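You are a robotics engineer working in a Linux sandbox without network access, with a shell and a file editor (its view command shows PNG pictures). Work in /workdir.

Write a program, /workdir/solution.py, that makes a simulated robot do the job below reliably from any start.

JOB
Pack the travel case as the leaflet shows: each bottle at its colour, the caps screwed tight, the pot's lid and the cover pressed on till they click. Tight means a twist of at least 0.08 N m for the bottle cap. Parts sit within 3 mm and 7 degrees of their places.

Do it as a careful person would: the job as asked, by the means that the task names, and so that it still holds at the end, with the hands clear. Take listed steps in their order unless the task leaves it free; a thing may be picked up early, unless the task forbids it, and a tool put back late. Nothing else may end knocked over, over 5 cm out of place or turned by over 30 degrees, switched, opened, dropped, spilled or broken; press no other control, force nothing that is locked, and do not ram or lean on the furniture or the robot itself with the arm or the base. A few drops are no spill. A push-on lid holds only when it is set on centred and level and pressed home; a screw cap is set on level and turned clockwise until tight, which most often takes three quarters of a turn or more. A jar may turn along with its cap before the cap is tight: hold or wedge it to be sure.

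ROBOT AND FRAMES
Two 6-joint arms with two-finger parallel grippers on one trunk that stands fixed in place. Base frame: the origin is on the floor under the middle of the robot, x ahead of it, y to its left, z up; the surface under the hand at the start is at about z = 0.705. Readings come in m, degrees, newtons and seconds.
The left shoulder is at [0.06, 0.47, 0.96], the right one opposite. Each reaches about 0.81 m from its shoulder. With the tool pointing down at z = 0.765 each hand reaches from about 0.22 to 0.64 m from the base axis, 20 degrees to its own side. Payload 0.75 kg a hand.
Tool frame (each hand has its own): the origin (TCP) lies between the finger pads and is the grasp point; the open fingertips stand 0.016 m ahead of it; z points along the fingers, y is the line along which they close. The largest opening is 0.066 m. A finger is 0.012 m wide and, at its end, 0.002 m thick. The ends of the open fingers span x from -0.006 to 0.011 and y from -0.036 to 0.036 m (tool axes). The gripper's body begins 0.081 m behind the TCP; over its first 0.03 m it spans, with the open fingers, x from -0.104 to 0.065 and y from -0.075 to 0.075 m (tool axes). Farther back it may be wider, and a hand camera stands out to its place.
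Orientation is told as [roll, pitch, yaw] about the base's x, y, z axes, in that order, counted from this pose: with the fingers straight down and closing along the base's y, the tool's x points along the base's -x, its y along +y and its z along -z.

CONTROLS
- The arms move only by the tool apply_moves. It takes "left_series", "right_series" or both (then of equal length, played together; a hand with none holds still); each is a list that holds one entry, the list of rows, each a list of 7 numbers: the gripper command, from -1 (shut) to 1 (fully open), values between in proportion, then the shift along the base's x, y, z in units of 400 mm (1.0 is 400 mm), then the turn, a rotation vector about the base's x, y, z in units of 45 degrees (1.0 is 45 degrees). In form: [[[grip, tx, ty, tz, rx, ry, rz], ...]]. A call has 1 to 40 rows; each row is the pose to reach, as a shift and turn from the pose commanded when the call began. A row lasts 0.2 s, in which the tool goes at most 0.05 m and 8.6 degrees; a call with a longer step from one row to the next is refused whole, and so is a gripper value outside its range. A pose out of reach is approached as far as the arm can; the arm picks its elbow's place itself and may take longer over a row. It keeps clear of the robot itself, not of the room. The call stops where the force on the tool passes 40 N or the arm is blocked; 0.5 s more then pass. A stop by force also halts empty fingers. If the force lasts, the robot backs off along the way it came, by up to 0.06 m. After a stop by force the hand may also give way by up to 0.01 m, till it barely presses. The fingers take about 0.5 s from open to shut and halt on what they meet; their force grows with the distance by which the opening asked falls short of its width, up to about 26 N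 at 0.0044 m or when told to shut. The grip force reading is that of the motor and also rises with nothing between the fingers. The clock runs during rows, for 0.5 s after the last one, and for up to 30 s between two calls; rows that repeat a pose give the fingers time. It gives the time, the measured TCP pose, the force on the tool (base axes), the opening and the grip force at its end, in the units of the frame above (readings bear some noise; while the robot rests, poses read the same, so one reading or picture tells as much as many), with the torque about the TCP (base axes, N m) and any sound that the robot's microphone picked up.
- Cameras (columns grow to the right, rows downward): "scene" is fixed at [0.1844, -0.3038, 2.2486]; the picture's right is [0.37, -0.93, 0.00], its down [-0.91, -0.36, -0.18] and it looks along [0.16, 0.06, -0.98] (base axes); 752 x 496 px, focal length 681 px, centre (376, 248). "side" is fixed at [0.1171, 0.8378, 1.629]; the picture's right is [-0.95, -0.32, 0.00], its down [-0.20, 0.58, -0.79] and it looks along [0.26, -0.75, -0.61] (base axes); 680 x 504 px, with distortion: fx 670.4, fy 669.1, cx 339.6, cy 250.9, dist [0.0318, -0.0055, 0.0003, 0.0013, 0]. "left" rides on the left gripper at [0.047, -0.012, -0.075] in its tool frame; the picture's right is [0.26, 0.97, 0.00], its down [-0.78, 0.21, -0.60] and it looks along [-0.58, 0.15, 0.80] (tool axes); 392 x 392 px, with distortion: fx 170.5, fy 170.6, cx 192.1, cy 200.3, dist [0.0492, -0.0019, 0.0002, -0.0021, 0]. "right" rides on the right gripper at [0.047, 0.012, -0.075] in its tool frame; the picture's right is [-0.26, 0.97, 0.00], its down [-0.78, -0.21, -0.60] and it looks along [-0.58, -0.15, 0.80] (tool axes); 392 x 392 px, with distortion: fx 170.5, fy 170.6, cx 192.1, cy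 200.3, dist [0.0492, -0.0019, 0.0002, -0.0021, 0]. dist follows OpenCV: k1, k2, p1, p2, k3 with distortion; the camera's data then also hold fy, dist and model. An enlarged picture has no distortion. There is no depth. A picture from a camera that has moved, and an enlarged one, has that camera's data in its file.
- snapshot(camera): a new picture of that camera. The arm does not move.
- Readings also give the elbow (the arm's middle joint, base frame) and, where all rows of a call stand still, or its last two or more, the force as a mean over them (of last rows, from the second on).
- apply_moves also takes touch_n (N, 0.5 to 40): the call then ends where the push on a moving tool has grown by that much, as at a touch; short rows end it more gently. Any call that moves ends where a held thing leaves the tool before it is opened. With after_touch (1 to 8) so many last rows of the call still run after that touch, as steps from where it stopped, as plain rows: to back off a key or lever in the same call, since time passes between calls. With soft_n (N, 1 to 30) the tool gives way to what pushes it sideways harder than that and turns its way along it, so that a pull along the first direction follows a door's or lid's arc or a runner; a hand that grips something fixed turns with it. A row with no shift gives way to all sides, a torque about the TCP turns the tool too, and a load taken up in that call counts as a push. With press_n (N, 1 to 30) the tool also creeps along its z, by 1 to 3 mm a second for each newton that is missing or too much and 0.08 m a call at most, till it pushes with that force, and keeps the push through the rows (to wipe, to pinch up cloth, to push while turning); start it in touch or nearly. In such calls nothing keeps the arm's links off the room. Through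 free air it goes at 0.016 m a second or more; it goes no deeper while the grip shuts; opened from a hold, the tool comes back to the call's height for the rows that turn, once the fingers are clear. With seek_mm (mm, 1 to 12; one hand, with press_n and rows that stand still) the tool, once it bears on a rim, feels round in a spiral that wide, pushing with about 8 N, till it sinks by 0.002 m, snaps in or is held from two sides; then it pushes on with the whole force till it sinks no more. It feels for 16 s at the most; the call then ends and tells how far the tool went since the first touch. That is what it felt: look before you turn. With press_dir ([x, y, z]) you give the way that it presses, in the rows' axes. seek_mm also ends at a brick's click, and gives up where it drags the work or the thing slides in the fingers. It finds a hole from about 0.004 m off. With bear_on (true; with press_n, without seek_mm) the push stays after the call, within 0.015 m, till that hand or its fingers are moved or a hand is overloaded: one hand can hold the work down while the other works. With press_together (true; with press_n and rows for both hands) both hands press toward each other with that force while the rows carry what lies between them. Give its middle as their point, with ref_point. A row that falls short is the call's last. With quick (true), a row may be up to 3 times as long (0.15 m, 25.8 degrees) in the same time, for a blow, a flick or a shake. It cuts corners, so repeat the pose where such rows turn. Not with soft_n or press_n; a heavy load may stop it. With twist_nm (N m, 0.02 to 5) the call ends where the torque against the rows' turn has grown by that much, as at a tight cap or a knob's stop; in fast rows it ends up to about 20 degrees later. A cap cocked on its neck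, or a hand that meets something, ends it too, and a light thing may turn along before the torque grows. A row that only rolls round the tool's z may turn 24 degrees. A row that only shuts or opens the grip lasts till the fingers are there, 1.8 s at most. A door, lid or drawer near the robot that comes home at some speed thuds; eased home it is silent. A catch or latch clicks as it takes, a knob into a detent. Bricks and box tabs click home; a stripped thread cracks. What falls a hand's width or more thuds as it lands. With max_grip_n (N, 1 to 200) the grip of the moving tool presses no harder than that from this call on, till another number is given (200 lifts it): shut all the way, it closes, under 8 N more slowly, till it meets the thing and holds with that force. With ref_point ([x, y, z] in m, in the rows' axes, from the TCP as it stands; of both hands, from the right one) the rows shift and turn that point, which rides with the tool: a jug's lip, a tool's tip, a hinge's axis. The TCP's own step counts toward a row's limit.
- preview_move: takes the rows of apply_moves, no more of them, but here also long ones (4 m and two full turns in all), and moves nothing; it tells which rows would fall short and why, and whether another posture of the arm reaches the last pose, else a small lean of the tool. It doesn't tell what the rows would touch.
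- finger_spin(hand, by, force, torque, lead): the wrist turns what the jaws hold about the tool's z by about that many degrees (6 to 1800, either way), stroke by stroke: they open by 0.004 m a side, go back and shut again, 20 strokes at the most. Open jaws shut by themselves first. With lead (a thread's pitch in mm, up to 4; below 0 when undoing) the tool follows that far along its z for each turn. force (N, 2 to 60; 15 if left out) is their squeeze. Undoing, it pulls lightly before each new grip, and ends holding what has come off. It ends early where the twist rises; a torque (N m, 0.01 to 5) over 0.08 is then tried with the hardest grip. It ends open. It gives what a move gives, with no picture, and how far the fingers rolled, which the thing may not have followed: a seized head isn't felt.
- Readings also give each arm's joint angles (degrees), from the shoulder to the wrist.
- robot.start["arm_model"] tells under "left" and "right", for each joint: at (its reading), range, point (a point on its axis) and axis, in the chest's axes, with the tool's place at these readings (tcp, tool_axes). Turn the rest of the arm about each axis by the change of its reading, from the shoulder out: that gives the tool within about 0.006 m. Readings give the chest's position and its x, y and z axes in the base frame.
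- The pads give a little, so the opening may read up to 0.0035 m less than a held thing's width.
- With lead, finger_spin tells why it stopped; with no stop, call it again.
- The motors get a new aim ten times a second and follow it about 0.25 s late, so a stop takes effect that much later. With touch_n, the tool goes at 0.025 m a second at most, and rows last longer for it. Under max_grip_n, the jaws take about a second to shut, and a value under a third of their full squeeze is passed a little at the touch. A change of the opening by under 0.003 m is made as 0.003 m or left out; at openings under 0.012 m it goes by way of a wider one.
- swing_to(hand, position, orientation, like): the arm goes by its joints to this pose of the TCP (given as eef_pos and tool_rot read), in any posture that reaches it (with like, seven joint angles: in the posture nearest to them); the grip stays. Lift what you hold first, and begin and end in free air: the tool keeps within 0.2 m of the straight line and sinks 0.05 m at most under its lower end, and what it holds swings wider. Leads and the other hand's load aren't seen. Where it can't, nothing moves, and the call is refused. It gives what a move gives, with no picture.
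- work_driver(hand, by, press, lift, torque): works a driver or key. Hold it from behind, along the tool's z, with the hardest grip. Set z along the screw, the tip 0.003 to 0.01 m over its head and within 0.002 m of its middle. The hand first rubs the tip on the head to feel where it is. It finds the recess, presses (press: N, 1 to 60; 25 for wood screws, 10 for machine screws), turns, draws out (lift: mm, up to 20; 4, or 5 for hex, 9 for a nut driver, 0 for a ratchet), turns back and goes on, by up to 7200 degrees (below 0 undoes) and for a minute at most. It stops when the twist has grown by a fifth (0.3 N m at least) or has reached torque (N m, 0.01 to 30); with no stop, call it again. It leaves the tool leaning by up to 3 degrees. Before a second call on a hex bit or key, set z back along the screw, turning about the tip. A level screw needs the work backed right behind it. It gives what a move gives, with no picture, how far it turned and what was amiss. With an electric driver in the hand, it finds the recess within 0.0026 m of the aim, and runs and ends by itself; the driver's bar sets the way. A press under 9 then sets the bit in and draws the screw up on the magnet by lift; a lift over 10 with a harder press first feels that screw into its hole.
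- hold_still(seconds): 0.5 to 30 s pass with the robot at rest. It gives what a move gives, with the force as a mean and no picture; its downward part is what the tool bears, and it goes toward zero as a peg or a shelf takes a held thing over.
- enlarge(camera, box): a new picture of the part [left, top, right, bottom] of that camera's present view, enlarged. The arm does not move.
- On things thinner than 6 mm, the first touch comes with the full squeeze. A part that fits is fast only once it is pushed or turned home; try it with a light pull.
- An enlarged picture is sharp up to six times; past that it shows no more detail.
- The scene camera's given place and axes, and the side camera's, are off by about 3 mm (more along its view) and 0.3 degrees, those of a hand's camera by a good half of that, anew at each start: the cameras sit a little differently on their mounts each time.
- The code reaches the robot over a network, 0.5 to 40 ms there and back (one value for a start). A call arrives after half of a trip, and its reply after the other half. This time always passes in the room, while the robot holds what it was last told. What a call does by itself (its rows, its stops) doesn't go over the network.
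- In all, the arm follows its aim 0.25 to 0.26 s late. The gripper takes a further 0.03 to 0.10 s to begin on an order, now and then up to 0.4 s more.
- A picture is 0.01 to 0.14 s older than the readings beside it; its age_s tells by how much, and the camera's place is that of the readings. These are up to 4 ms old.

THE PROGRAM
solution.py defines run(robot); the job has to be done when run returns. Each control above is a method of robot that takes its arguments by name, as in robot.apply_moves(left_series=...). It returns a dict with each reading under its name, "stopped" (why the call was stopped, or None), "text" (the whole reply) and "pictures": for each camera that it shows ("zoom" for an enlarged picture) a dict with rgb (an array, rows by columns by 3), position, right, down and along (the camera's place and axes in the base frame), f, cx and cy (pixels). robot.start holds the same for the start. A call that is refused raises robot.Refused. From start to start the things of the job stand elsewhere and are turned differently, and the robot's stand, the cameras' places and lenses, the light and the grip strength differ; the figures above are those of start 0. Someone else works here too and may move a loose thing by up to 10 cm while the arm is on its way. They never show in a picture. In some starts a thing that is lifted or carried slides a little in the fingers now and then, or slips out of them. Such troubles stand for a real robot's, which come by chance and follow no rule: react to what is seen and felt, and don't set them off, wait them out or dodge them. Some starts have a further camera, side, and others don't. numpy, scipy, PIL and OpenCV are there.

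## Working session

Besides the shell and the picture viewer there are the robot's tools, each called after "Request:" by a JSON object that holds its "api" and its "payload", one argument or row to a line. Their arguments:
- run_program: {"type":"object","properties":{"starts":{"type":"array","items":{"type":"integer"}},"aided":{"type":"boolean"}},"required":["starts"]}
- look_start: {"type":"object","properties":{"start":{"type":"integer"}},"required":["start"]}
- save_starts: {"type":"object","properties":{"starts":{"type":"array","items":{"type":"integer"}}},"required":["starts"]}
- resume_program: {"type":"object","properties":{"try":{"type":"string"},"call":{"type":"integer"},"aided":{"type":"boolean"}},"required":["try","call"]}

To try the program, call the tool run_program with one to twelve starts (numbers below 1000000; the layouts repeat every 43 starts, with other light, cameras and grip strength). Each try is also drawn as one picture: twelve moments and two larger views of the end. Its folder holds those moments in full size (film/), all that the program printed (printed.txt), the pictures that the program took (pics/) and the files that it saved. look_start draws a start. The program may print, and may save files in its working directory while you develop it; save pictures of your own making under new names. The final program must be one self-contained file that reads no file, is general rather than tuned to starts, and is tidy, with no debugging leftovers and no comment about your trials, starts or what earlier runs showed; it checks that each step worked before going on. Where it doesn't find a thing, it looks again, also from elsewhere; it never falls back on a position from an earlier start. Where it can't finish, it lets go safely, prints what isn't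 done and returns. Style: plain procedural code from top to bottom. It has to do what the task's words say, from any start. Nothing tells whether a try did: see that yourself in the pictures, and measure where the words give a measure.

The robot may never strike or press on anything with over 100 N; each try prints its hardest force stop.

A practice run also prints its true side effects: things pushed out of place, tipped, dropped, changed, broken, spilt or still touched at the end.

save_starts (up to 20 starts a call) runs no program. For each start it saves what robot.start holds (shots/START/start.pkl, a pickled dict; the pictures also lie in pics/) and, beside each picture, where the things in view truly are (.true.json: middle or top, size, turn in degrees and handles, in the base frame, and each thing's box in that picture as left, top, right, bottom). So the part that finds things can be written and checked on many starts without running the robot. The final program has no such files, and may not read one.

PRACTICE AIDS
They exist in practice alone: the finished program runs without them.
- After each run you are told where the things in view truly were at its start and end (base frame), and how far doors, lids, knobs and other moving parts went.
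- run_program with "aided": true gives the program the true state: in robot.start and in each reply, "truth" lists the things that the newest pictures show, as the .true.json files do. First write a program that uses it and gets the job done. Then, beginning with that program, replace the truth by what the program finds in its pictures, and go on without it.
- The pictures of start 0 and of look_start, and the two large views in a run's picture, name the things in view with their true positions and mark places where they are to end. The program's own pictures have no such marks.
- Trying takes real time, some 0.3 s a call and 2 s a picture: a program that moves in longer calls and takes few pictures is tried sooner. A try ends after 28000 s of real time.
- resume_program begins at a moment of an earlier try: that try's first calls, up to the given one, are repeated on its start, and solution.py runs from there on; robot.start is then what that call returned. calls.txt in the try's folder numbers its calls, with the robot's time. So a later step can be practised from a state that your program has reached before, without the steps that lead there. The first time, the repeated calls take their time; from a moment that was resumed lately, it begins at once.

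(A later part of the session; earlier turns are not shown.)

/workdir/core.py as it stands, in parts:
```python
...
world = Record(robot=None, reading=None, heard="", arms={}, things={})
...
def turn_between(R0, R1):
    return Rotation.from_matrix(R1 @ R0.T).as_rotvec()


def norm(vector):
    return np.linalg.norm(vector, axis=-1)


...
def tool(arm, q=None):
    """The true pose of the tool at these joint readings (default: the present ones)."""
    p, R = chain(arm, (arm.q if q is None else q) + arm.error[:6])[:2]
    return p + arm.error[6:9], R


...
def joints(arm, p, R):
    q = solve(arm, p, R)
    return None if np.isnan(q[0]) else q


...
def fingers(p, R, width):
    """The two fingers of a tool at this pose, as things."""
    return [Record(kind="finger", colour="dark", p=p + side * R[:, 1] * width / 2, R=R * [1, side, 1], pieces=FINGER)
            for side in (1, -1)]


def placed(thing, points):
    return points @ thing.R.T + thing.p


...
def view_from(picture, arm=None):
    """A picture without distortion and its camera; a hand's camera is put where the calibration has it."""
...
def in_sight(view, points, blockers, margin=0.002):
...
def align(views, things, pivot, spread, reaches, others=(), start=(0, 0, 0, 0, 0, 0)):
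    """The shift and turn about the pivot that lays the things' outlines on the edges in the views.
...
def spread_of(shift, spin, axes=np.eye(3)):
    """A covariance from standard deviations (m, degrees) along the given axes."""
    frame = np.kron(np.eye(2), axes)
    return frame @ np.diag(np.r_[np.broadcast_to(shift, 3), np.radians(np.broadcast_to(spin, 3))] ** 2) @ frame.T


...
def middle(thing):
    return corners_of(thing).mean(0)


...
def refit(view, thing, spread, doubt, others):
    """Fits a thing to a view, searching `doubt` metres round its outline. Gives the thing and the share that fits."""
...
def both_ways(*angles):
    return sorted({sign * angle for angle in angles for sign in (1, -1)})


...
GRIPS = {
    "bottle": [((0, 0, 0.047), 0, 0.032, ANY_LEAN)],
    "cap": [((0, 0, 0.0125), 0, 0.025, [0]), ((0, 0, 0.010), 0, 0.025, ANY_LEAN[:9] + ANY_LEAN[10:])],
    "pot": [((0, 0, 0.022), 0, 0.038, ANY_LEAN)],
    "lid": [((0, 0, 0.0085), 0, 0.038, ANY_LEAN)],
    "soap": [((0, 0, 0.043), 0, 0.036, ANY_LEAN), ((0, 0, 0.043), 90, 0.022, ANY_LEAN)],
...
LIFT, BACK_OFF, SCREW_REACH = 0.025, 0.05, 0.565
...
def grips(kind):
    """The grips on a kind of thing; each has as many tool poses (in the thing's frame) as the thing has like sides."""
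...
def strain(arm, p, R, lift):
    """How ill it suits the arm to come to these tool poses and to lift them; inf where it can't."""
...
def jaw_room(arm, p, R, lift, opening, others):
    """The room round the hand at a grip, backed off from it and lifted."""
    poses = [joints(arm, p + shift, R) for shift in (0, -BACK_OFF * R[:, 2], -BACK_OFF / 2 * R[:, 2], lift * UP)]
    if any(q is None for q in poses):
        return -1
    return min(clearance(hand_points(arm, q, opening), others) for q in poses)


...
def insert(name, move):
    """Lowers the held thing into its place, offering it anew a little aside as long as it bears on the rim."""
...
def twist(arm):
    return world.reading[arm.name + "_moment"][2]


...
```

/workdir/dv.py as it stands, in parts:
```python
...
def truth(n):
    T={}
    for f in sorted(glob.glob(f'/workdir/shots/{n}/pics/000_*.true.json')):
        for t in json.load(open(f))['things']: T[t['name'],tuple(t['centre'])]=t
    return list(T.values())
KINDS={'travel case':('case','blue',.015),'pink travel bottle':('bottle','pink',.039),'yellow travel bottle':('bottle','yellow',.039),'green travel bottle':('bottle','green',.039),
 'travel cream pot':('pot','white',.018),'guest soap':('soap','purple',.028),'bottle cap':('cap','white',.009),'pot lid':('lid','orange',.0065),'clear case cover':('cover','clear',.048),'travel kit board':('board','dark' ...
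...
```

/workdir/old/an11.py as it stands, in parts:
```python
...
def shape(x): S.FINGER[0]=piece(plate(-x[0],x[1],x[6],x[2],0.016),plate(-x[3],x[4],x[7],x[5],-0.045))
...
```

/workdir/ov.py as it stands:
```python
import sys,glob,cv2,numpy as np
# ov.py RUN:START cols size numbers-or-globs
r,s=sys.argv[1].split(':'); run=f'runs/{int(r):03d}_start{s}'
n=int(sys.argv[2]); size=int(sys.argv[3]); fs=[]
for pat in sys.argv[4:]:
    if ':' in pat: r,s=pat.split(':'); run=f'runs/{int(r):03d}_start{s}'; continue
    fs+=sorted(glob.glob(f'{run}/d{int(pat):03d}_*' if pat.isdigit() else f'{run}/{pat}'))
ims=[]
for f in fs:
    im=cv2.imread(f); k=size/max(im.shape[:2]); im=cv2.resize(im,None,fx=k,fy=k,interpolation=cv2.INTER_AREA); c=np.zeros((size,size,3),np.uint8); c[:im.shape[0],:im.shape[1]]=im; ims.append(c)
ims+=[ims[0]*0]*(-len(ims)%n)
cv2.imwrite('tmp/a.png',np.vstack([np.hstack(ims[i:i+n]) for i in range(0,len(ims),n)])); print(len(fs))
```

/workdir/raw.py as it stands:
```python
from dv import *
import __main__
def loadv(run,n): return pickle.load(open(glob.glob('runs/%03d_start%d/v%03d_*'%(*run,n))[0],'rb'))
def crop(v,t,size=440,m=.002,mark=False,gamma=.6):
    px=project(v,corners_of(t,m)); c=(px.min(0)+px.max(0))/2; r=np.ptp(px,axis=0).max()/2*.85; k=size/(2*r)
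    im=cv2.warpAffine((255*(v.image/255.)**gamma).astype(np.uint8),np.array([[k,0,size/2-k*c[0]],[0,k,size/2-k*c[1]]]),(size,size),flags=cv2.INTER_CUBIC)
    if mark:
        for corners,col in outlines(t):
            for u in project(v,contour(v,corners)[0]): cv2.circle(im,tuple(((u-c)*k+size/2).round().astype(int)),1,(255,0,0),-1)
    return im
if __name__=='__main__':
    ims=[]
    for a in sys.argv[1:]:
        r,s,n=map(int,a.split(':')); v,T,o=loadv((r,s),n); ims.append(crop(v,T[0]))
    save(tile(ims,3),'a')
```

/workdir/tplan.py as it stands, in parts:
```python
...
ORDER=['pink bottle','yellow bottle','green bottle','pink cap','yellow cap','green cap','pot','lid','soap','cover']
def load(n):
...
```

```bash
cd /workdir && export OMP_NUM_THREADS=1 && cat > tcov.py <<'E'
from tplan import *
S.GRIPS['cover']=[((0, 0, 0.0905), 90, 0.05, both_ways(30, 45, 60, 70, 80,90))]+[((x, -0.012, 0.006), 90 * side, 0.002, [120*side, 130 * side, 140 * side]) for x in (-0.103, 0.103) for side in (1, -1)]
for n in map(int,sys.argv[1:]):
    T=load(n)
    for name in ORDER[:-1]+['case']: T.pop(name,None)
    t=T['cover']; out=[]
    for arm in world.arms.values():
        for k,g in enumerate(grips('cover')):
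            for c in range(2):
                p,R=placed(t,g.p[c]),t.R@g.R[c]; s=strain(arm,p[None],R[None],LIFT)[0]; q=joints(arm,p,R)
                if q is not None and R[2,2]<0:
                    rooms={nm:jaw_room(arm,p,R,LIFT,g.width+.008,[o]) for nm,o in T.items() if o is not t}; w=min(rooms,key=rooms.get)
                    out.append('%s%d/w%.0f tilt%.0f s%.1f %s%.0f q%s\n'%(arm.name[0],k,g.width*1e3,np.degrees(np.arccos(-R[2,2])),s,w[:5],rooms[w]*1e3,np.degrees(q).round()))
    print(n,'cov',middle(t)[:2],t.R[:2,2],'\n',*out)
E
python3 tcov.py 14 20 28
```

```text
14 cov [ 0.56 -0.22] [0.74 0.67] 
 r12/w2 tilt30 s0.8 leafl-56 q[  9.  46.  90.  43.  23. 111.]
 r13/w2 tilt40 s1.3 leafl-65 q[ 7. 46. 97. 83. 22. 70.]
 r14/w2 tilt50 sinf leafl-68 q[  5.  48. 101. 113.  30.  39.]
 r15/w2 tilt30 s0.8 leafl-45 q[ 10.  46.  90.  41.  24. -68.]
 r16/w2 tilt40 s1.2 leafl-56 q[   8.   46.   96.   81.   22. -108.]
 r17/w2 tilt50 s1.4 leafl-66 q[   5.   48.  100.  112.   29. -140.]
 r19/w2 tilt40 sinf deck-1000 q[ 35.  39. 116. 162.  15.  12.]
 r20/w2 tilt50 sinf board5 q[ 34.  41. 120. 169.  32.   5.]
 r22/w2 tilt40 sinf deck-1000 q[  35.   38.  115.  161.   14. -167.]

20 cov [ 0.55 -0.26] [0.19 0.98] 
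 r0/w50 tilt0 s0.0 board27 q[ 27.  58.  54.  -0.  67. -52.]
 r1/w50 tilt10 sinf board26 q[ 30.  66.  40.  -8.  81. -47.]
 r10/w50 tilt10 sinf board26 q[ 30.  65.  42.  -8.  80. 132.]
 r11/w50 tilt0 s0.0 board27 q[ 27.  58.  56.  -0.  67. 128.]
 r12/w2 tilt30 sinf leafl-25 q[ 5. 64. 51. 34. 61. 90.]
 r13/w2 tilt40 sinf leafl-24 q[ 2. 65. 54. 46. 60. 79.]
 r14/w2 tilt50 sinf leafl-31 q[-1. 68. 54. 58. 63. 70.]
 r15/w2 tilt30 sinf leafl-25 q[  5.  64.  50.  33.  61. -89.]
 r16/w2 tilt40 sinf leafl-24 q[   2.   65.   53.   46.   60. -100.]
 r17/w2 tilt50 sinf leafl-31 q[  -1.   67.   54.   58.   63. -110.]
 r18/w2 tilt30 s0.4 leafl-20 q[ 13.  36. 114.  61.  31.  61.]
 r19/w2 tilt40 s0.6 leafl-33 q[  9.  38. 116.  78.  38.  41.]
 r20/w2 tilt50 sinf leafl-40 q[  5.  43. 116.  88.  47.  28.]
 r21/w2 tilt30 s0.4 leafl-14 q[  14.   36.  114.   60.   31. -118.]
 r22/w2 tilt40 s0.6 leafl-27 q[  10.   38.  116.   78.   38. -138.]
 r23/w2 tilt50 s1.7 leafl-41 q[   6.   42.  116.   87.   47. -151.]

28 cov [ 0.58 -0.09] [ 0.44 -0.9 ] 
 l17/w2 tilt50 sinf deck-1000 q[-51.  66.  58. -54.  12.  62.]
```

```bash
cd /workdir && grep -n -E "held|look|SLID|search|HEIGHT|MOVE|\[[0-9]+\]$" runs/023_start27/log.txt | paste -sd' ' | sed 's/ [0-9]*:   \[/ #/g; s/\] [0-9]*:/\n/g' | sed -n 8,34p | cut -c1-150; python3 ov.py 23:27 4 330 17 18 19 20 21 22 23 24
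```

```text
held bottle [-0.2 -2.5 -1.7] [ 3.3 -0.3  1. ] 0.85 #8
look case [-1.7  4.   0.1] [ 0.  -0.  -0.2] 0.77 #9
HEIGHT pink bottle 0 -0.1 [0. 1.
look pink bottle [ 0.6 -1.1  1. ] [ 0. -0. -0.] 0.75 #10
MOVE yellow bottle ('left', True, 0.032) 104:look yellow bottle [-0.5 -1.6  0.5] [ 0. -0. -0.] 1.00 #11
held bottle [ 0.5 -1.3 -1.8] [ 4.2 -0.5  1.2] 0.89 #12
held bottle [ 0.1 -1.6 -1.8] [ 4.2 -0.7  1.2] 0.88 #13
held bottle [ 0.1 -3.  -1.5] [ 4.  -0.4  1.2] 0.72 #14
look case [-0.3 -2.1  0.1] [-0.   0.   0.1] 0.76 #15
HEIGHT yellow bottle 0 -0.6 [-0.2  1.9
look yellow bottle [-0.5 -0.7  0. ] [ 0.  0. -0.] 0.19 #16
MOVE green bottle ('left', True, 0.032) 135:look green bottle [-0.1 -2.6  0.2] [-0.9  1.6 -0.2] 0.71 #17
held bottle [ 0.   1.  -2.6] [0.7 0.5 0.6] 0.70 #18
held bottle [-0.3  1.  -2.4] [0.6 0.6 0.6] 0.75 #19
held bottle [-5.3  0.9 -0.2] [ 0.8 -3.3  0.9] 0.54 #20
SLID [-5.4 -0.   2.4] -3.8388861725674395 147:look case [ 2.5 -1.  -0. ] [ 0.  -0.   0.7] 0.44 #21
HEIGHT green bottle 0 28.7 [1.3 0.7
held bottle [-1.   0.9 -3.4] [ 0.6 -0.7  0.8] 0.40 #22
look case [ 1.5 -1.3  0.1] [ 0.  -0.  -1.1] 0.49 #23
HEIGHT green bottle 1 15.3 [-1.  -0.5
HEIGHT green bottle 2 16.3 [-0.2  1. 
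HEIGHT green bottle 3 16.2 [-0.5  1.5
HEIGHT green bottle 4 -6.3 [-0.9  0.7
look green bottle [ 0.  -0.4  0. ] [ 0.  0. -0.] 0.12 #24
MOVE pink cap ('left', True, 0.025) 199:look pink cap [ 2.2  0.9 -1.5] [-4.4  1.5  1.1] 0.62 #25
searched pink cap (np.float64(0.5342465753424658), array([ 2. ,  0.3, -4.3])) 209:held cap [-0.1  2.   1.3] [ 1.1  1.6 -0. ] 0.90 #26
held cap [0.  1.8 1.7] [ 1.   1.8 -0.1] 0.91 #27
8
```

View /workdir/tmp/a.png

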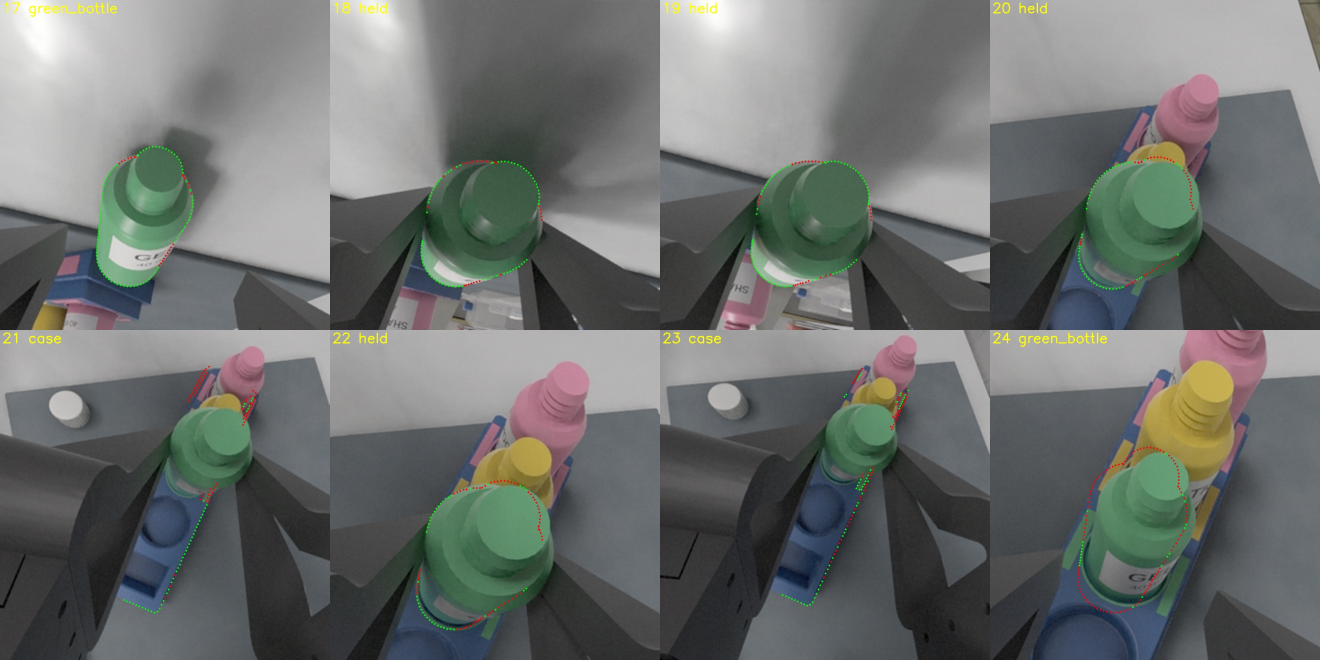

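```bash
cd /workdir && python3 ov.py 23:27 3 520 16 24 20 10 15 23; grep -n -B12 -A6 "HEIGHT green bottle 4" runs/023_start27/log.txt | cut -c1-120; head -5 runs/023_start27/log.txt | tail -3
```

```text
6
179- low16     t317 z80.7 [-0.5  0.  -5.7] [-0.2  0.  -0. ] Fz9 Mz-0.04 w30.6 
180-HEIGHT green bottle 3 16.2 [-0.5  1.5]
181- offer4    t322 z93.5 [-0.   0.1  0. ] [ 0.2  0.1 -0. ] Fz-5 Mz0.11 w30.6 
182- low10     t322 z93.6 [-0.7  3.  -2.7] [ 0.9  0.3 -0.2] Fz4 Mz-0.05 w30.6 
183- low8      t324 z91.1 [-0.2  0.1 -2.8] [ 0.   0.1 -0.2] Fz3 Mz0.14 w30.6 
184- low5      t325 z90.0 [-0.3  0.1 -4.3] [ 0.1  0.2 -0.2] Fz4 Mz0.16 w30.6 
185- low3      t325 z86.6 [-0.2 -0.1 -3.5] [ 0.1  0.2 -0.2] Fz3 Mz0.10 w30.6 
186- low0      t326 z84.9 [-0.4  0.2 -4.4] [ 0.2  0.4 -0.3] Fz2 Mz0.18 w30.6 
187- low16     t328 z77.8 [ 0.3 -0.6 -2.8] [-0.2 -0.4  0.2] Fz4 Mz0.07 w30.6 
188- low11     t329 z71.9 [ 0.2 -0.6 -2.4] [-0.3 -0.2 -0.2] Fz5 Mz0.04 w30.6 
189- low5      t331 z65.9 [ 0.3 -0.6 -1.9] [-0.4 -0.2 -0.3] Fz5 Mz0.18 w30.6 
190- low0      t333 z61.8 [-1.6  1.5 -3.3] [ 0.8  0.4 -0.2] Fz3 Mz0.18 w30.6 
191:HEIGHT green bottle 4 -6.3 [-0.9  0.7]
192-STATE inserted green bottle 291
193- open      t336 z58.1 [0.8 0.1 0.1] [-0.2  0.   0.3] Fz2 Mz-0.20 w39.6 
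194-look green bottle [ 0.  -0.4  0. ] [ 0.  0. -0.] 0.12
195-   [24]
196-STATE green bottle 296
197-PLAN cap 5.3 [('l', 0, 42, 17)] 12
   guess board 0.62 0.92 [398.6 -39.7 702.4] 1.0
   guess case 0.61 0.77 [404.1 -38.8 726.1] 1.0
   guess case 0.43 0.56 [404.3 -44.1 726.1] 1.0
```

View /workdir/tmp/a.png

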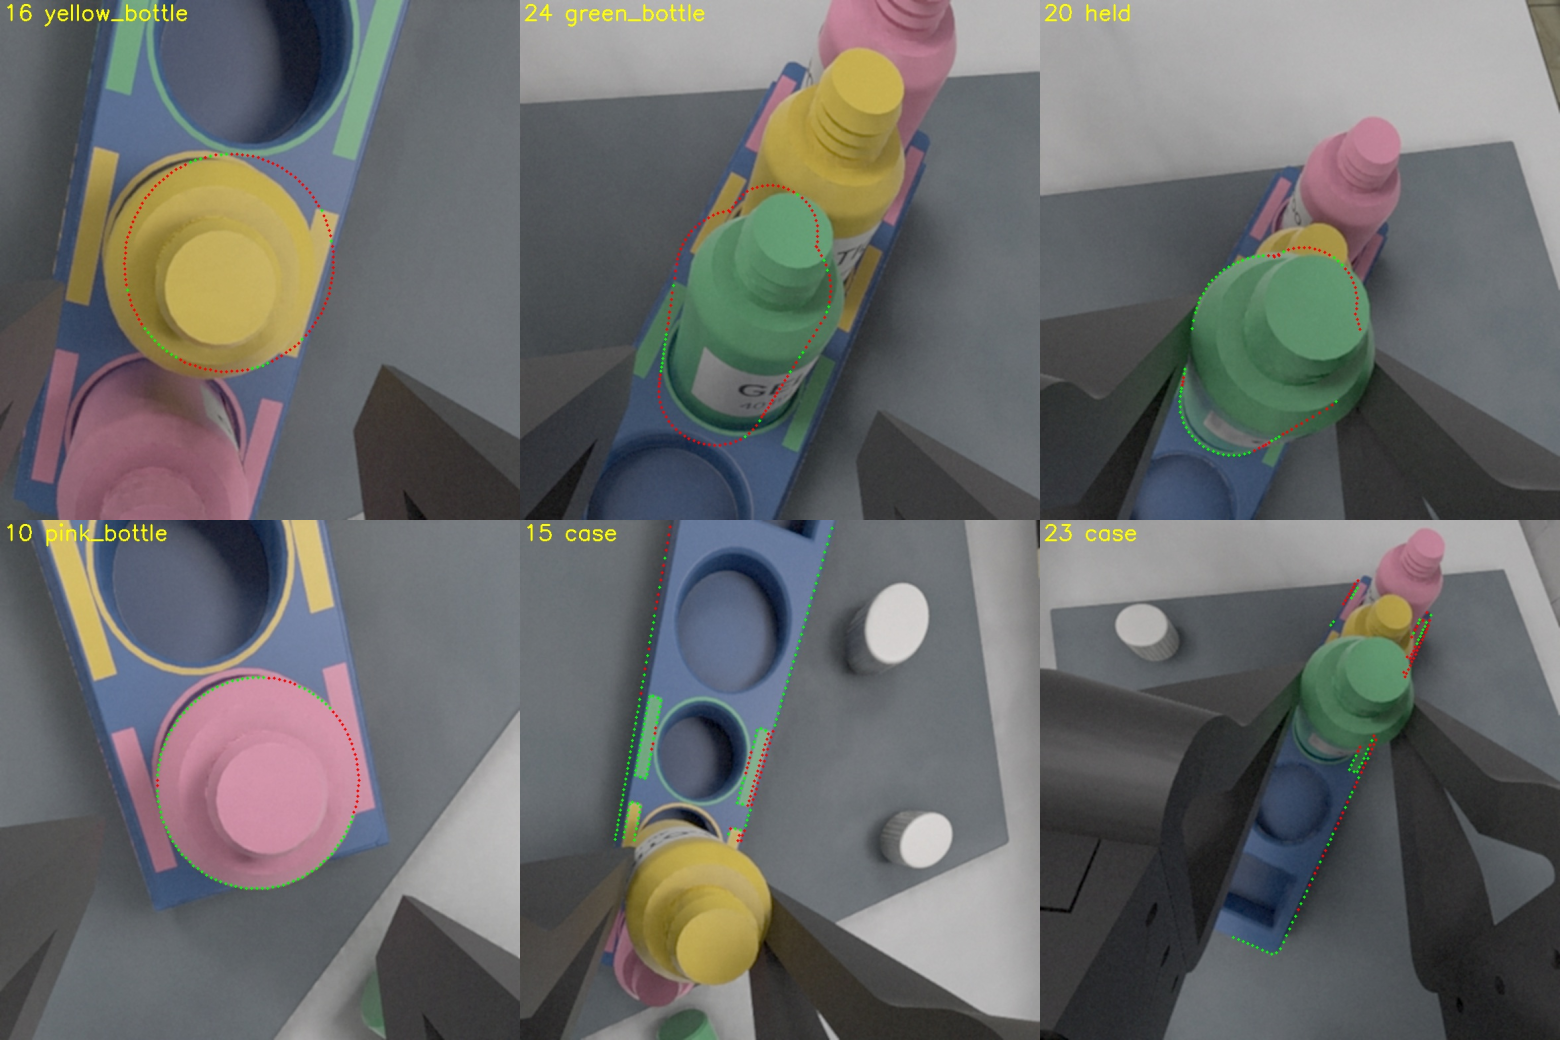

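```bash
cd /workdir && export OMP_NUM_THREADS=1 && grep -h -E "^(left|right) " runs/023_start*/log.txt; cat > tmp/t1.py <<'E'
import sys; sys.path.insert(0,'/workdir')
from raw import *
import collections
sz=collections.defaultdict(set)
for n in range(30):
    for t in truth(n):
        if t['name'] in KINDS: sz[t['name']].add(tuple(sorted(t['size'])))
print({k:len(v) for k,v in sz.items()})
for s in (5,1,27):
  for f in sorted(glob.glob(f'runs/023_start{s}/v*_case.pkl')):
    v,T,o=pickle.load(open(f,'rb')); v.image=v.image.astype(np.float32); t=T[0]
    g,sh=refit(v,t,spread_of([.004,.004,.004],[.01,.01,2]),.003,o)
    g2,sh2=refit(v,t,spread_of([.004,.004,.004],[1,1,2]),.003,o)
    print(s,f[-13:-9],v.arm.name[0],((g.p-t.p)*1e3).round(1),'%.2f'%sh,'|',((g2.p-t.p)*1e3).round(1),np.degrees(turn_between(t.R,g2.R)).round(1),'%.2f'%sh2,'mm/px %.2f'%(norm(v.p-t.p)/v.f*1e3))
E
python3 tmp/t1.py
```

```text
left [ 1.1 -0.6 -0.1 -2.   2.6  0.3] [-0.2  5.7  0.1 -2.4  0.5  0.2] 62.8
right [ 0.8  0.2 -0.1 -2.6 -2.6 -1.7] [-12.9   5.6  -0.4  -0.9  -0.2  -1.6] 94.9
left [ 1.6 -0.2 -0.4 -4.1  0.6 -1.5] [-8.4 -3.5 -0.  -0.3  0.7  0.9] 62.5
right [-0.8 -0.1 -0.2  1.7 -0.9 -2.1] [-9.2 -4.9  0.2 -1.5 -2.1 -1.1] 94.3
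left [-0.4 -0.   0.2  2.2 -1.5  1.9] [-1.5 -1.9 -0.  -1.8  1.  -1.4] 61.5
right [ 0.5  0.2  0.2 -1.8 -0.5  2. ] [ 2.6  2.7 -0.1  0.4 -0.5 -2. ] 93.2
{'travel case': 1, 'pink travel bottle': 1, 'yellow travel bottle': 1, 'green travel bottle': 1, 'travel cream pot': 1, 'guest soap': 1, 'bottle cap': 1, 'pot lid': 1, 'clear case cover': 1, 'travel kit board': 1, 'travel case leaflet': 1}
5 v001 l [-0.   0.5  0.7] 0.85 | [0.1 0.6 0.7] [ 0.1 -0.3 -0. ] 0.85 mm/px 0.91
5 v009 l [ 0.1  0.  -0.2] 0.79 | [0.3 0.2 1.4] [ 1.5 -1.9 -0.6] 0.92 mm/px 0.79
5 v015 l [-0.   0.1  0.8] 0.88 | [0.1 0.2 1. ] [ 0.4 -0.4 -0.1] 0.85 mm/px 0.68
5 v021 l [-0.4  0.6  1.3] 0.89 | [-0.1  0.6  1.3] [ 0.2 -0.5  0.2] 0.89 mm/px 0.82
5 v027 l [-0.1 -0.1  0.7] 0.73 | [0.7 0.4 0.3] [ 1.  -1.6 -0.3] 0.91 mm/px 0.77
5 v038 r [0.1 0.  0.6] 0.78 | [ 0.2 -0.   0.3] [-0.  -0.3  0.1] 0.73 mm/px 0.80
5 v049 r [ 0.  -0.3 -0.7] 0.77 | [-0.  -0.4 -1.3] [-0.8 -0.   0.1] 0.82 mm/px 0.75
5 v056 r [ 0.  -0.  -0.4] 0.90 | [-0.   0.2 -0.5] [ 0.4 -0.  -0.1] 0.89 mm/px 0.63
5 v062 r [ 0.1 -0.1 -1.1] 0.71 | [ 0.1 -0.  -1. ] [ 0.2  0.  -0. ] 0.70 mm/px 0.76
5 v069 r [-0.   0.1 -0.3] 0.85 | [ 0.   0.4 -0.9] [ 1.  -0.  -0.1] 0.85 mm/px 0.68
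5 v075 r [0. 0. 0.] 0.00 | [0. 0. 0.] [0. 0. 0.] 0.00 mm/px 0.86
1 v001 r [-0.   0.3 -0.5] 0.84 | [ 0.1  0.5 -0.8] [ 0.5 -0.3  0. ] 0.82 mm/px 0.63
1 v009 l [-0.4 -0.5 -0.6] 0.80 | [-0.4 -0.9 -0.7] [-0.3 -0.6  0. ] 0.85 mm/px 0.76
1 v015 r [-0.6 -0.5 -1.1] 0.86 | [-0.5 -0.4 -0.9] [ 0.2 -0.1 -0. ] 0.86 mm/px 0.81
1 v025 r [-0.1  0.1  0.5] 0.96 | [0.1 0.2 1. ] [ 0.3 -0.6  0.1] 0.93 mm/px 0.76
1 v035 r [-0.6 -0.6 -0.9] 0.74 | [-0.5  0.6  1.2] [ 1.3  1.  -0. ] 0.79 mm/px 0.77
27 v001 l [ 0.1 -0.4  1. ] 0.82 | [ 0.2 -0.4  1. ] [ 0.  -0.3  0. ] 0.81 mm/px 0.68
27 v009 l [0.4 0.2 2.2] 0.79 | [0.4 0.3 1.9] [ 0.2 -0.2  0.1] 0.80 mm/px 0.70
27 v015 l [-0.   0.   0.6] 0.77 | [0.2 0.2 1. ] [ 0.1 -0.7  0. ] 0.78 mm/px 0.69
27 v021 l [ 0.3 -1.4 -2.7] 0.53 | [-0.  -2.  -4.1] [ 0.  0. -1.] 0.54 mm/px 0.81
27 v023 l [0.1 0.4 1. ] 0.48 | [0.1 0.3 1. ] [ 0.3 -0.2 -0. ] 0.50 mm/px 0.84
27 v029 l [ 0.3 -0.1  1.9] 0.73 | [-0.8  0.5  2. ] [1.7 2.1 0.3] 0.84 mm/px 0.80
27 v032 l [ 0.2 -0.3  1.8] 0.73 | [-1.   0.6  1.3] [1.8 2.  0.2] 0.93 mm/px 0.76
27 v039 l [0.4 0.4 0.9] 0.81 | [0.4 0.4 0.9] [0.1 0.3 0.1] 0.80 mm/px 0.87
27 v042 l [ 0.1 -0.2  1.6] 0.76 | [-0.5 -0.2  2.3] [0.5 1.6 0.6] 0.90 mm/px 0.84
27 v049 l [0.2 0.1 0.6] 0.78 | [0.1 0.8 1.2] [0.1 1.2 0.5] 0.91 mm/px 0.82
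27 v056 r [ 1.5  1.8 -1.6] 0.88 | [ 0.2  0.3 -0.9] [ 0.8 -0.2  0. ] 0.91 mm/px 0.76
27 v062 r [ 0.   0.1 -0.4] 0.93 | [ 0.4  0.  -0.3] [-0.1 -0.9 -0. ] 0.94 mm/px 0.73
27 v069 r [ 0.   0.1 -0.4] 0.88 | [ 0.1  0.1 -0.4] [-0.1 -0.1  0. ] 0.88 mm/px 0.74
27 v079 l [0. 0. 0.] 0.00 | [0. 0. 0.] [0. 0. 0.] 0.00 mm/px 0.87
```

```bash
cd /workdir && export OMP_NUM_THREADS=1 && cat > tmp/t1.py <<'E'
import sys; sys.path.insert(0,'/workdir')
from raw import *
for s in (5,1,27):
  res={'left':[],'right':[]}
  for f in sorted(glob.glob(f'runs/023_start{s}/v*.pkl')):
    v,T,o=pickle.load(open(f,'rb')); v.image=v.image.astype(np.float32); t=T[0]
    p,R=tool(v.arm,v.q)
    if not in_sight(v,np.array([g.p+g.R[:,2]*.016 for g in v.fingers]),[]).all(): continue
    if 'held' not in f and v.width<0.039: continue
    fit=align([v],v.fingers,p,spread_of([0.002,0.002,0.003],0.01,R),(10,6,3,2))
    if fit.fitting>.7*fit.in_view and fit.in_view>60: res[v.arm.name].append((*(fit.twist[:3]@R*1e3),v.width*1e3,'held' in f,fit.fitting/fit.in_view))
  for k,r in res.items():
    if r:
      r=np.array(r)
      for h in (0,1):
        m=r[r[:,4]==h]
        if len(m): print(s,k,'held' if h else 'free',len(m),np.median(m[:,:3],0).round(1),m[:,:3].std(0).round(1))
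E
python3 tmp/t1.py; grep -h "^held" runs/023_start{5,1,27}/log.txt | awk '{print}' | cut -c1-70 | awk 'NR%3==1' | paste - - | head -24
```

```text
5 left free 10 [-0.1 -0.5  0.7] [0.2 0.3 0.3]
5 left held 14 [-0.  -0.6 -0. ] [0.4 0.4 0.5]
5 right free 1 [-0.4  0.4  0.6] [0. 0. 0.]
5 right held 9 [ 0.8  0.3 -0.2] [0.5 0.6 0.7]
1 left free 4 [-0.8  0.4  3.1] [0.2 0.3 0.3]
1 left held 2 [ 0.6 -0.5 -0.9] [1.5 0.6 4.1]
1 right free 5 [-0.1  0.3 -0. ] [0.7 0.5 0.4]
1 right held 7 [-0.2  0.4 -0.2] [0.4 0.3 0.2]
27 left free 2 [0.4 0.2 0.6] [0.8 0.1 0. ]
27 left held 9 [ 1.7  0.4 -0.3] [0.5 0.4 2.4]
27 right free 6 [-0.9 -0.2  0. ] [0.6 0.5 0.4]
27 right held 8 [-1.2  0.   0. ] [0.8 0.6 0.4]
held case [ 1.  -0.7 -0.1] [-0.4  0.  -0.1] 0.89	held bottle [ 0.1  0.4 -0.6] [-0.4 -0.  -0.1] 0.84
held bottle [ 0.4 -0.2 -0.5] [-0.6  0.1  0. ] 0.94	held bottle [ 0.3 -0.6 -0.5] [-0.3  0.5  0.2] 0.87
held cap [ 0.1 -0.3 -2. ] [-0.3 -3.1 -0.1] 0.91	held cap [-0.1 -0.5 -1.1] [-0.5 -2.9  0. ] 0.93
held cap [-0.5  0.6 -3.3] [ 1.3 -1.2 -0. ] 0.81	held cap [ 0.3 -0.7 -2.6] [-0.1 -3.   0.1] 0.93
held cap [-0.2  0.9 -0.3] [-0.2 -0.4  0. ] 0.81	held pot [ 0.6 -0.3 -0.2] [ 0.7 -1.5 -0.2] 0.97
held lid [ 0.5  0.2 -1.2] [-1.1 -0.5  0.3] 0.86	held soap [0.4 0.3 0. ] [-0.3 -0.2  0.4] 0.98
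held cover [-0.2 -0.1  1. ] [ 0.7 -0.4  0.4] 1.00	held case [ 1.1  0.5 -1.8] [ 0.3  0.5 -0.1] 0.83
held bottle [-0.4  1.6 -1.6] [0.6 0.3 0.5] 0.88	held bottle [ 0.6  0.8 -0.2] [-0.9 -0.2 -1. ] 0.84
held bottle [ 2.3  0.9 -1.7] [-0.1  6.9 -0.2] 0.72	held bottle [ 0.2 -0.2 -1.5] [ 0.3  0.2 -0.1] 0.85
held cap [-1.4  0.3 -0.7] [-0.4 -3.3  0. ] 0.93	held cap [-0.1  0.6 -4.3] [ 0.5 -3.2 -0.1] 0.91
held case [-1.7  0.9 -2.3] [-0.2 -0.1 -0. ] 0.80	held bottle [ 0.3 -0.7 -1.5] [ 3.4 -0.4  1.1] 0.89
held bottle [ 0.5 -1.3 -1.8] [ 4.2 -0.5  1.2] 0.89	held bottle [ 0.   1.  -2.6] [0.7 0.5 0.6] 0.70
held bottle [-1.   0.9 -3.4] [ 0.6 -0.7  0.8] 0.40	held cap [1.2 0.7 1.6] [-1.1  2.2  0.1] 0.83
held cap [-0.7  2.   0.9] [-1.1 -5.1 -0.2] 0.81	held cap [-2.5  0.8 -3.9] [-2.1 -3.2 -0.1] 0.87
held pot [-2.  -0.5  0.3] [0.6 0.4 0.1] 0.96	held lid [ 0.2 -0.2 -1.7] [ 0.1 -2.2 -0. ] 1.00
held soap [ 0.4 -0.1 -1.1] [0.1 0.2 0.8] 1.00	held cover [-1.  -0.3  0.3] [-0.2  1.   0.4] 0.91
held cover [0.3 1.7 0.8] [-0.7  0.3  0.1] 1.00	
```

```bash
cd /workdir && ls runs/023_start1/pics | grep zoom | grep png | sed -n '25,45p' | tr '\n' ' '; grep -n -E "enlarge.*(left|right)" runs/023_start1/calls.txt | head -4; grep -n -E "enlarge.*(left|right)" runs/023_start27/calls.txt | head -4; ls runs/023_start1/pics | wc -l; head -3 runs/023_start1/calls.txt
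```

```text
033_zoom.png 034_zoom.png 036_zoom.png 037_zoom.png 038_zoom.png 039_zoom.png 040_zoom.png 041_zoom.png 042_zoom.png 043_zoom.png 044_zoom.png 045_zoom.png 046_zoom.png 047_zoom.png 048_zoom.png 049_zoom.png 050_zoom.png 051_zoom.png 053_zoom.png 054_zoom.png 055_zoom.png 218
1 0.8 s swing_to
2 6.4 s apply_moves
3 7.2 s swing_to
```

```bash
cd /workdir && python3 - <<'E'
import glob,cv2,numpy as np,json
ims=[]
for s in (1,27,5):
    fs=[f for f in sorted(glob.glob(f'runs/023_start{s}/pics/*_zoom.png')) if cv2.imread(f).shape[0]==392][:4]
    print(fs)
    ims.append(np.hstack([(255*(cv2.imread(f)/255)**.6).astype(np.uint8) for f in fs]))
cv2.imwrite('tmp/a.png',np.vstack(ims))
E
```

```text
['runs/023_start1/pics/060_zoom.png', 'runs/023_start1/pics/062_zoom.png', 'runs/023_start1/pics/080_zoom.png', 'runs/023_start1/pics/082_zoom.png']
['runs/023_start27/pics/063_zoom.png', 'runs/023_start27/pics/065_zoom.png', 'runs/023_start27/pics/083_zoom.png', 'runs/023_start27/pics/085_zoom.png']
['runs/023_start5/pics/060_zoom.png', 'runs/023_start5/pics/062_zoom.png', 'runs/023_start5/pics/080_zoom.png', 'runs/023_start5/pics/082_zoom.png']
```

View /workdir/tmp/a.png

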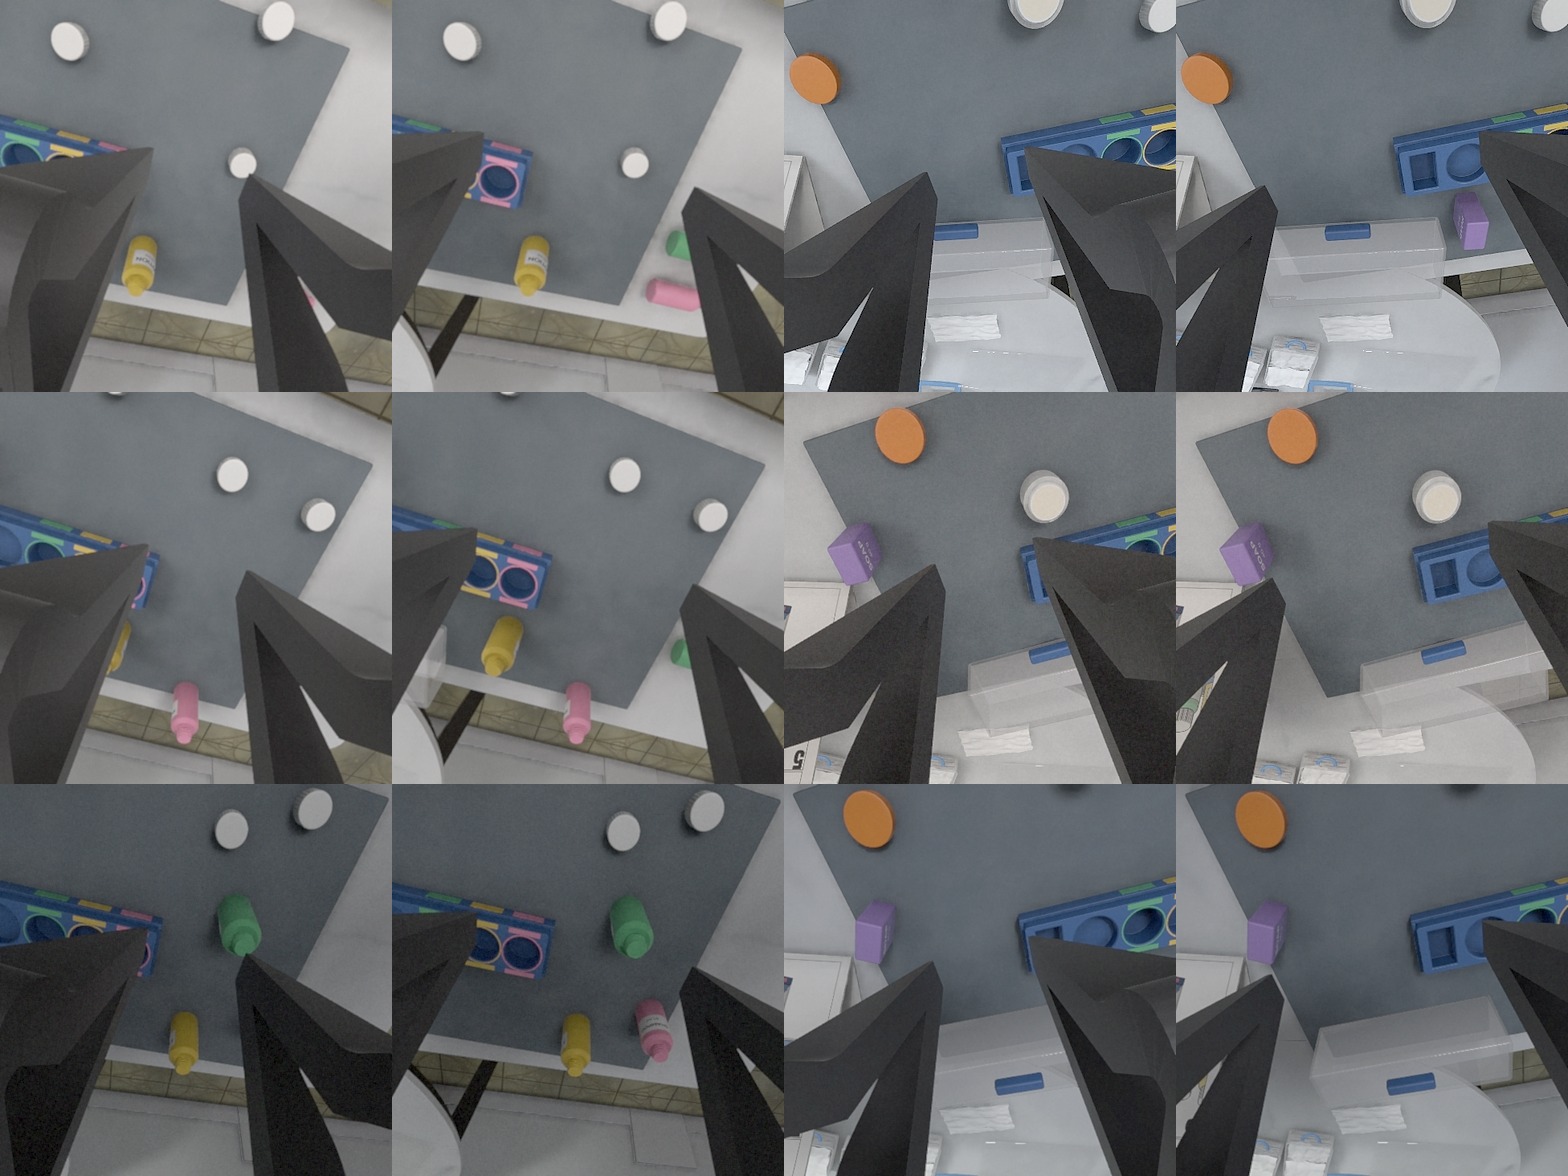

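```bash
cd /workdir && export OMP_NUM_THREADS=1 && cat > tmp/t1.py <<'E'
import sys; sys.path.insert(0,'/workdir')
from raw import *
def intool(v,shift=0):
    return Record(**{**vars(v),'p':v.mount[0]+shift,'R':v.mount[1],'fingers':[]})
for s in (5,1,27):
  run=f'runs/023_start{s}'; W=pickle.load(open(sorted(glob.glob(run+'/state_*.pkl'))[0],'rb')); world.scene_shift=np.zeros(3)
  for h in ('left','right'):
    views=[]
    for f in sorted(glob.glob(f'{run}/pics/*_{h}.png'))[1:6]:
        d=json.load(open(f[:-4]+'.json')); d['rgb']=cv2.imread(f)[...,::-1]; v=view_from(d); v.mount=W['cameras'][h].mount; views.append(intool(v))
    F=fingers(np.zeros(3),np.eye(3),.066); sp=spread_of([0.002,0.002,0.003],0.01)
    fit=align(views,F,np.zeros(3),sp,(8,5,3,2)); one=[-align([v],F,np.zeros(3),sp,(8,5,3,2)).twist[:3]*1e3 for v in views]
    # later close-ups
    L=[]
    for f in sorted(glob.glob(f'{run}/v*.pkl')):
        v,T,o=pickle.load(open(f,'rb')); v.image=v.image.astype(np.float32)
        if v.arm.name!=h or 'held' in f or v.width<.045: continue
        u=intool(v); G=fingers(np.zeros(3),np.eye(3),v.width)
        if not in_sight(u,np.array([g.p+[0,0,.016] for g in G]),[]).all(): continue
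        g=align([u],G,np.zeros(3),sp,(14,10,6,3,2))
        if g.fitting>.75*g.in_view: L.append(-g.twist[:3]*1e3)
    print(s,h,'used',W['arms'][h].error[9:]*1e3,'joint',-fit.twist[:3]*1e3,'%.2f'%(fit.fitting/fit.in_view),'sd',np.std(one,0).round(1),'later',len(L),np.median(L,0) if L else '')
E
python3 tmp/t1.py
```

```text
5 left used [-1.76  1.02 -1.42] joint [-2.07  0.98 -1.51] 0.95 sd [0.3 0.1 1.5] later 3 [-1.43  1.86 -2.04]
5 right used [ 0.36 -0.48 -1.96] joint [ 0.72 -0.85 -1.66] 0.94 sd [0.  0.  0.1] later 3 [-0.35 -0.86 -2.29]
1 left used [-2.43  0.53  0.2 ] joint [-1.04 -0.53 -2.24] 0.95 sd [0.  0.  0.1] later 1 [-1.73  0.35 -2.67]
1 right used [-0.86 -0.16 -1.57] joint [-1.27 -0.07 -1.35] 0.95 sd [0. 0. 0.] later 3 [-0.16 -0.1  -1.14]
27 left used [-0.25  0.68  0.86] joint [-0.36  0.62  0.43] 0.95 sd [0.  0.  0.1] later 4 [-0.74 -1.3  -0.17]
27 right used [-1.47 -2.09 -1.12] joint [-1.2  -2.36 -1.34] 0.96 sd [0.  0.  0.1] later 4 [-0.51 -2.1  -0.88]
```

```bash
cd /workdir && export OMP_NUM_THREADS=1 && cat > tmp/t1.py <<'E'
import sys; sys.path.insert(0,'/workdir')
from raw import *
for s in (27,):
  run=f'runs/023_start{s}'; W=pickle.load(open(sorted(glob.glob(run+'/state_*.pkl'))[0],'rb'))
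  print({h:W['cameras'][h].mount[0]*1e3 for h in('left','right')})
  o=[]
  for f in sorted(glob.glob(f'{run}/v*.pkl'))[:44]:
        v,T,_=pickle.load(open(f,'rb')); m=W['cameras'][v.arm.name].mount
        o.append('%-12s %s %.2f'%(f.split('/')[-1][1:13],((v.mount[0]-m[0])*1e3).round(1),np.degrees(norm(turn_between(m[1],v.mount[1])))))
  for i in range(0,len(o),3): print(' | '.join(o[i:i+3]))
E
python3 tmp/t1.py; cat runs/023_start27/pics/065_zoom.json | tr -d ' \n' | cut -c1-700; grep -l "enlarge" old/* tmp/*.txt 2>/dev/null | head
```

```text
{'left': array([ 46.91, -13.31, -74.69]), 'right': array([ 47.54,  13.42, -74.49])}
001_case.pkl [1.1 0.2 0.1] 0.10 | 002_held.pkl [ 1.   0.5 -0.1] 0.14 | 003_held.pkl [ 1.   0.4 -0. ] 0.10
004_held.pkl [ 0.5 -0.   0. ] 0.08 | 005_pink_bot [0.6 1.7 0.1] 0.16 | 006_held.pkl [0.4 1.6 0.1] 0.17
007_held.pkl [0.6 1.5 0.1] 0.17 | 008_held.pkl [-0.1 -0.1 -0.1] 0.03 | 009_case.pkl [ 0.1  0.1 -0.1] 0.04
010_pink_bot [-0.4 -0.1 -0.2] 0.03 | 011_yellow_b [0.6 1.8 0.3] 0.12 | 012_held.pkl [0.8 1.6 0.1] 0.18
013_held.pkl [0.6 1.4 0.1] 0.12 | 014_held.pkl [ 0.4 -0.   0.1] 0.08 | 015_case.pkl [0.6 0.1 0.1] 0.24
016_yellow_b [ 0.2 -0.1  0.1] 0.07 | 017_green_bo [0.3 1.4 0.9] 0.15 | 018_held.pkl [0.1 1.3 0. ] 0.08
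019_held.pkl [-0.2  1.2  0.2] 0.09 | 020_held.pkl [-0.7  1.8 -0.6] 0.14 | 021_case.pkl [-0.8  1.8 -0.5] 0.14
022_held.pkl [-0.4  1.6 -0.8] 0.16 | 023_case.pkl [-0.4  1.6 -0.8] 0.17 | 024_green_bo [-0.7  1.3 -0.8] 0.13
025_pink_cap [ 0.3  1.9 -0.3] 0.17 | 026_held.pkl [-0.1  1.7 -0.2] 0.16 | 027_held.pkl [0.1 1.5 0.1] 0.16
028_held.pkl [ 1.2  0.4 -0.3] 0.08 | 029_case.pkl [ 1.2  0.3 -0.3] 0.11 | 030_pink_bot [ 1.2  0.2 -0.2] 0.14
031_held.pkl [ 1.1  0.3 -0.2] 0.12 | 032_case.pkl [ 1.2  0.1 -0.3] 0.13 | 033_pink_bot [ 1.2  0.1 -0.3] 0.13
034_pink_cap [-0.4  0.4 -0.3] 0.10 | 035_yellow_c [-0.1  1.7 -0.1] 0.15 | 036_held.pkl [-0.   1.7 -0.1] 0.15
037_held.pkl [ 0.   1.4 -0.1] 0.12 | 038_held.pkl [ 1.2  0.4 -0.1] 0.10 | 039_case.pkl [ 1.2  0.3 -0.1] 0.12
040_yellow_b [ 1.3  0.2 -0.1] 0.14 | 041_held.pkl [ 1.3  0.5 -0.2] 0.14 | 042_case.pkl [ 0.9  0.2 -1. ] 0.17
043_yellow_b [ 0.8  0.1 -1.4] 0.21 | 044_yellow_c [-0.6  1.3 -0.2] 0.17
{"position":[0.2552,0.0657,1.0262],"right":[-0.2534,0.9674,-0.0018],"down":[0.7743,0.204,0.599],"along":[0.5798,0.1504,-0.8007],"f":327.0,"cx":189.9,"cy":238.5,"age_s":0.07}
```

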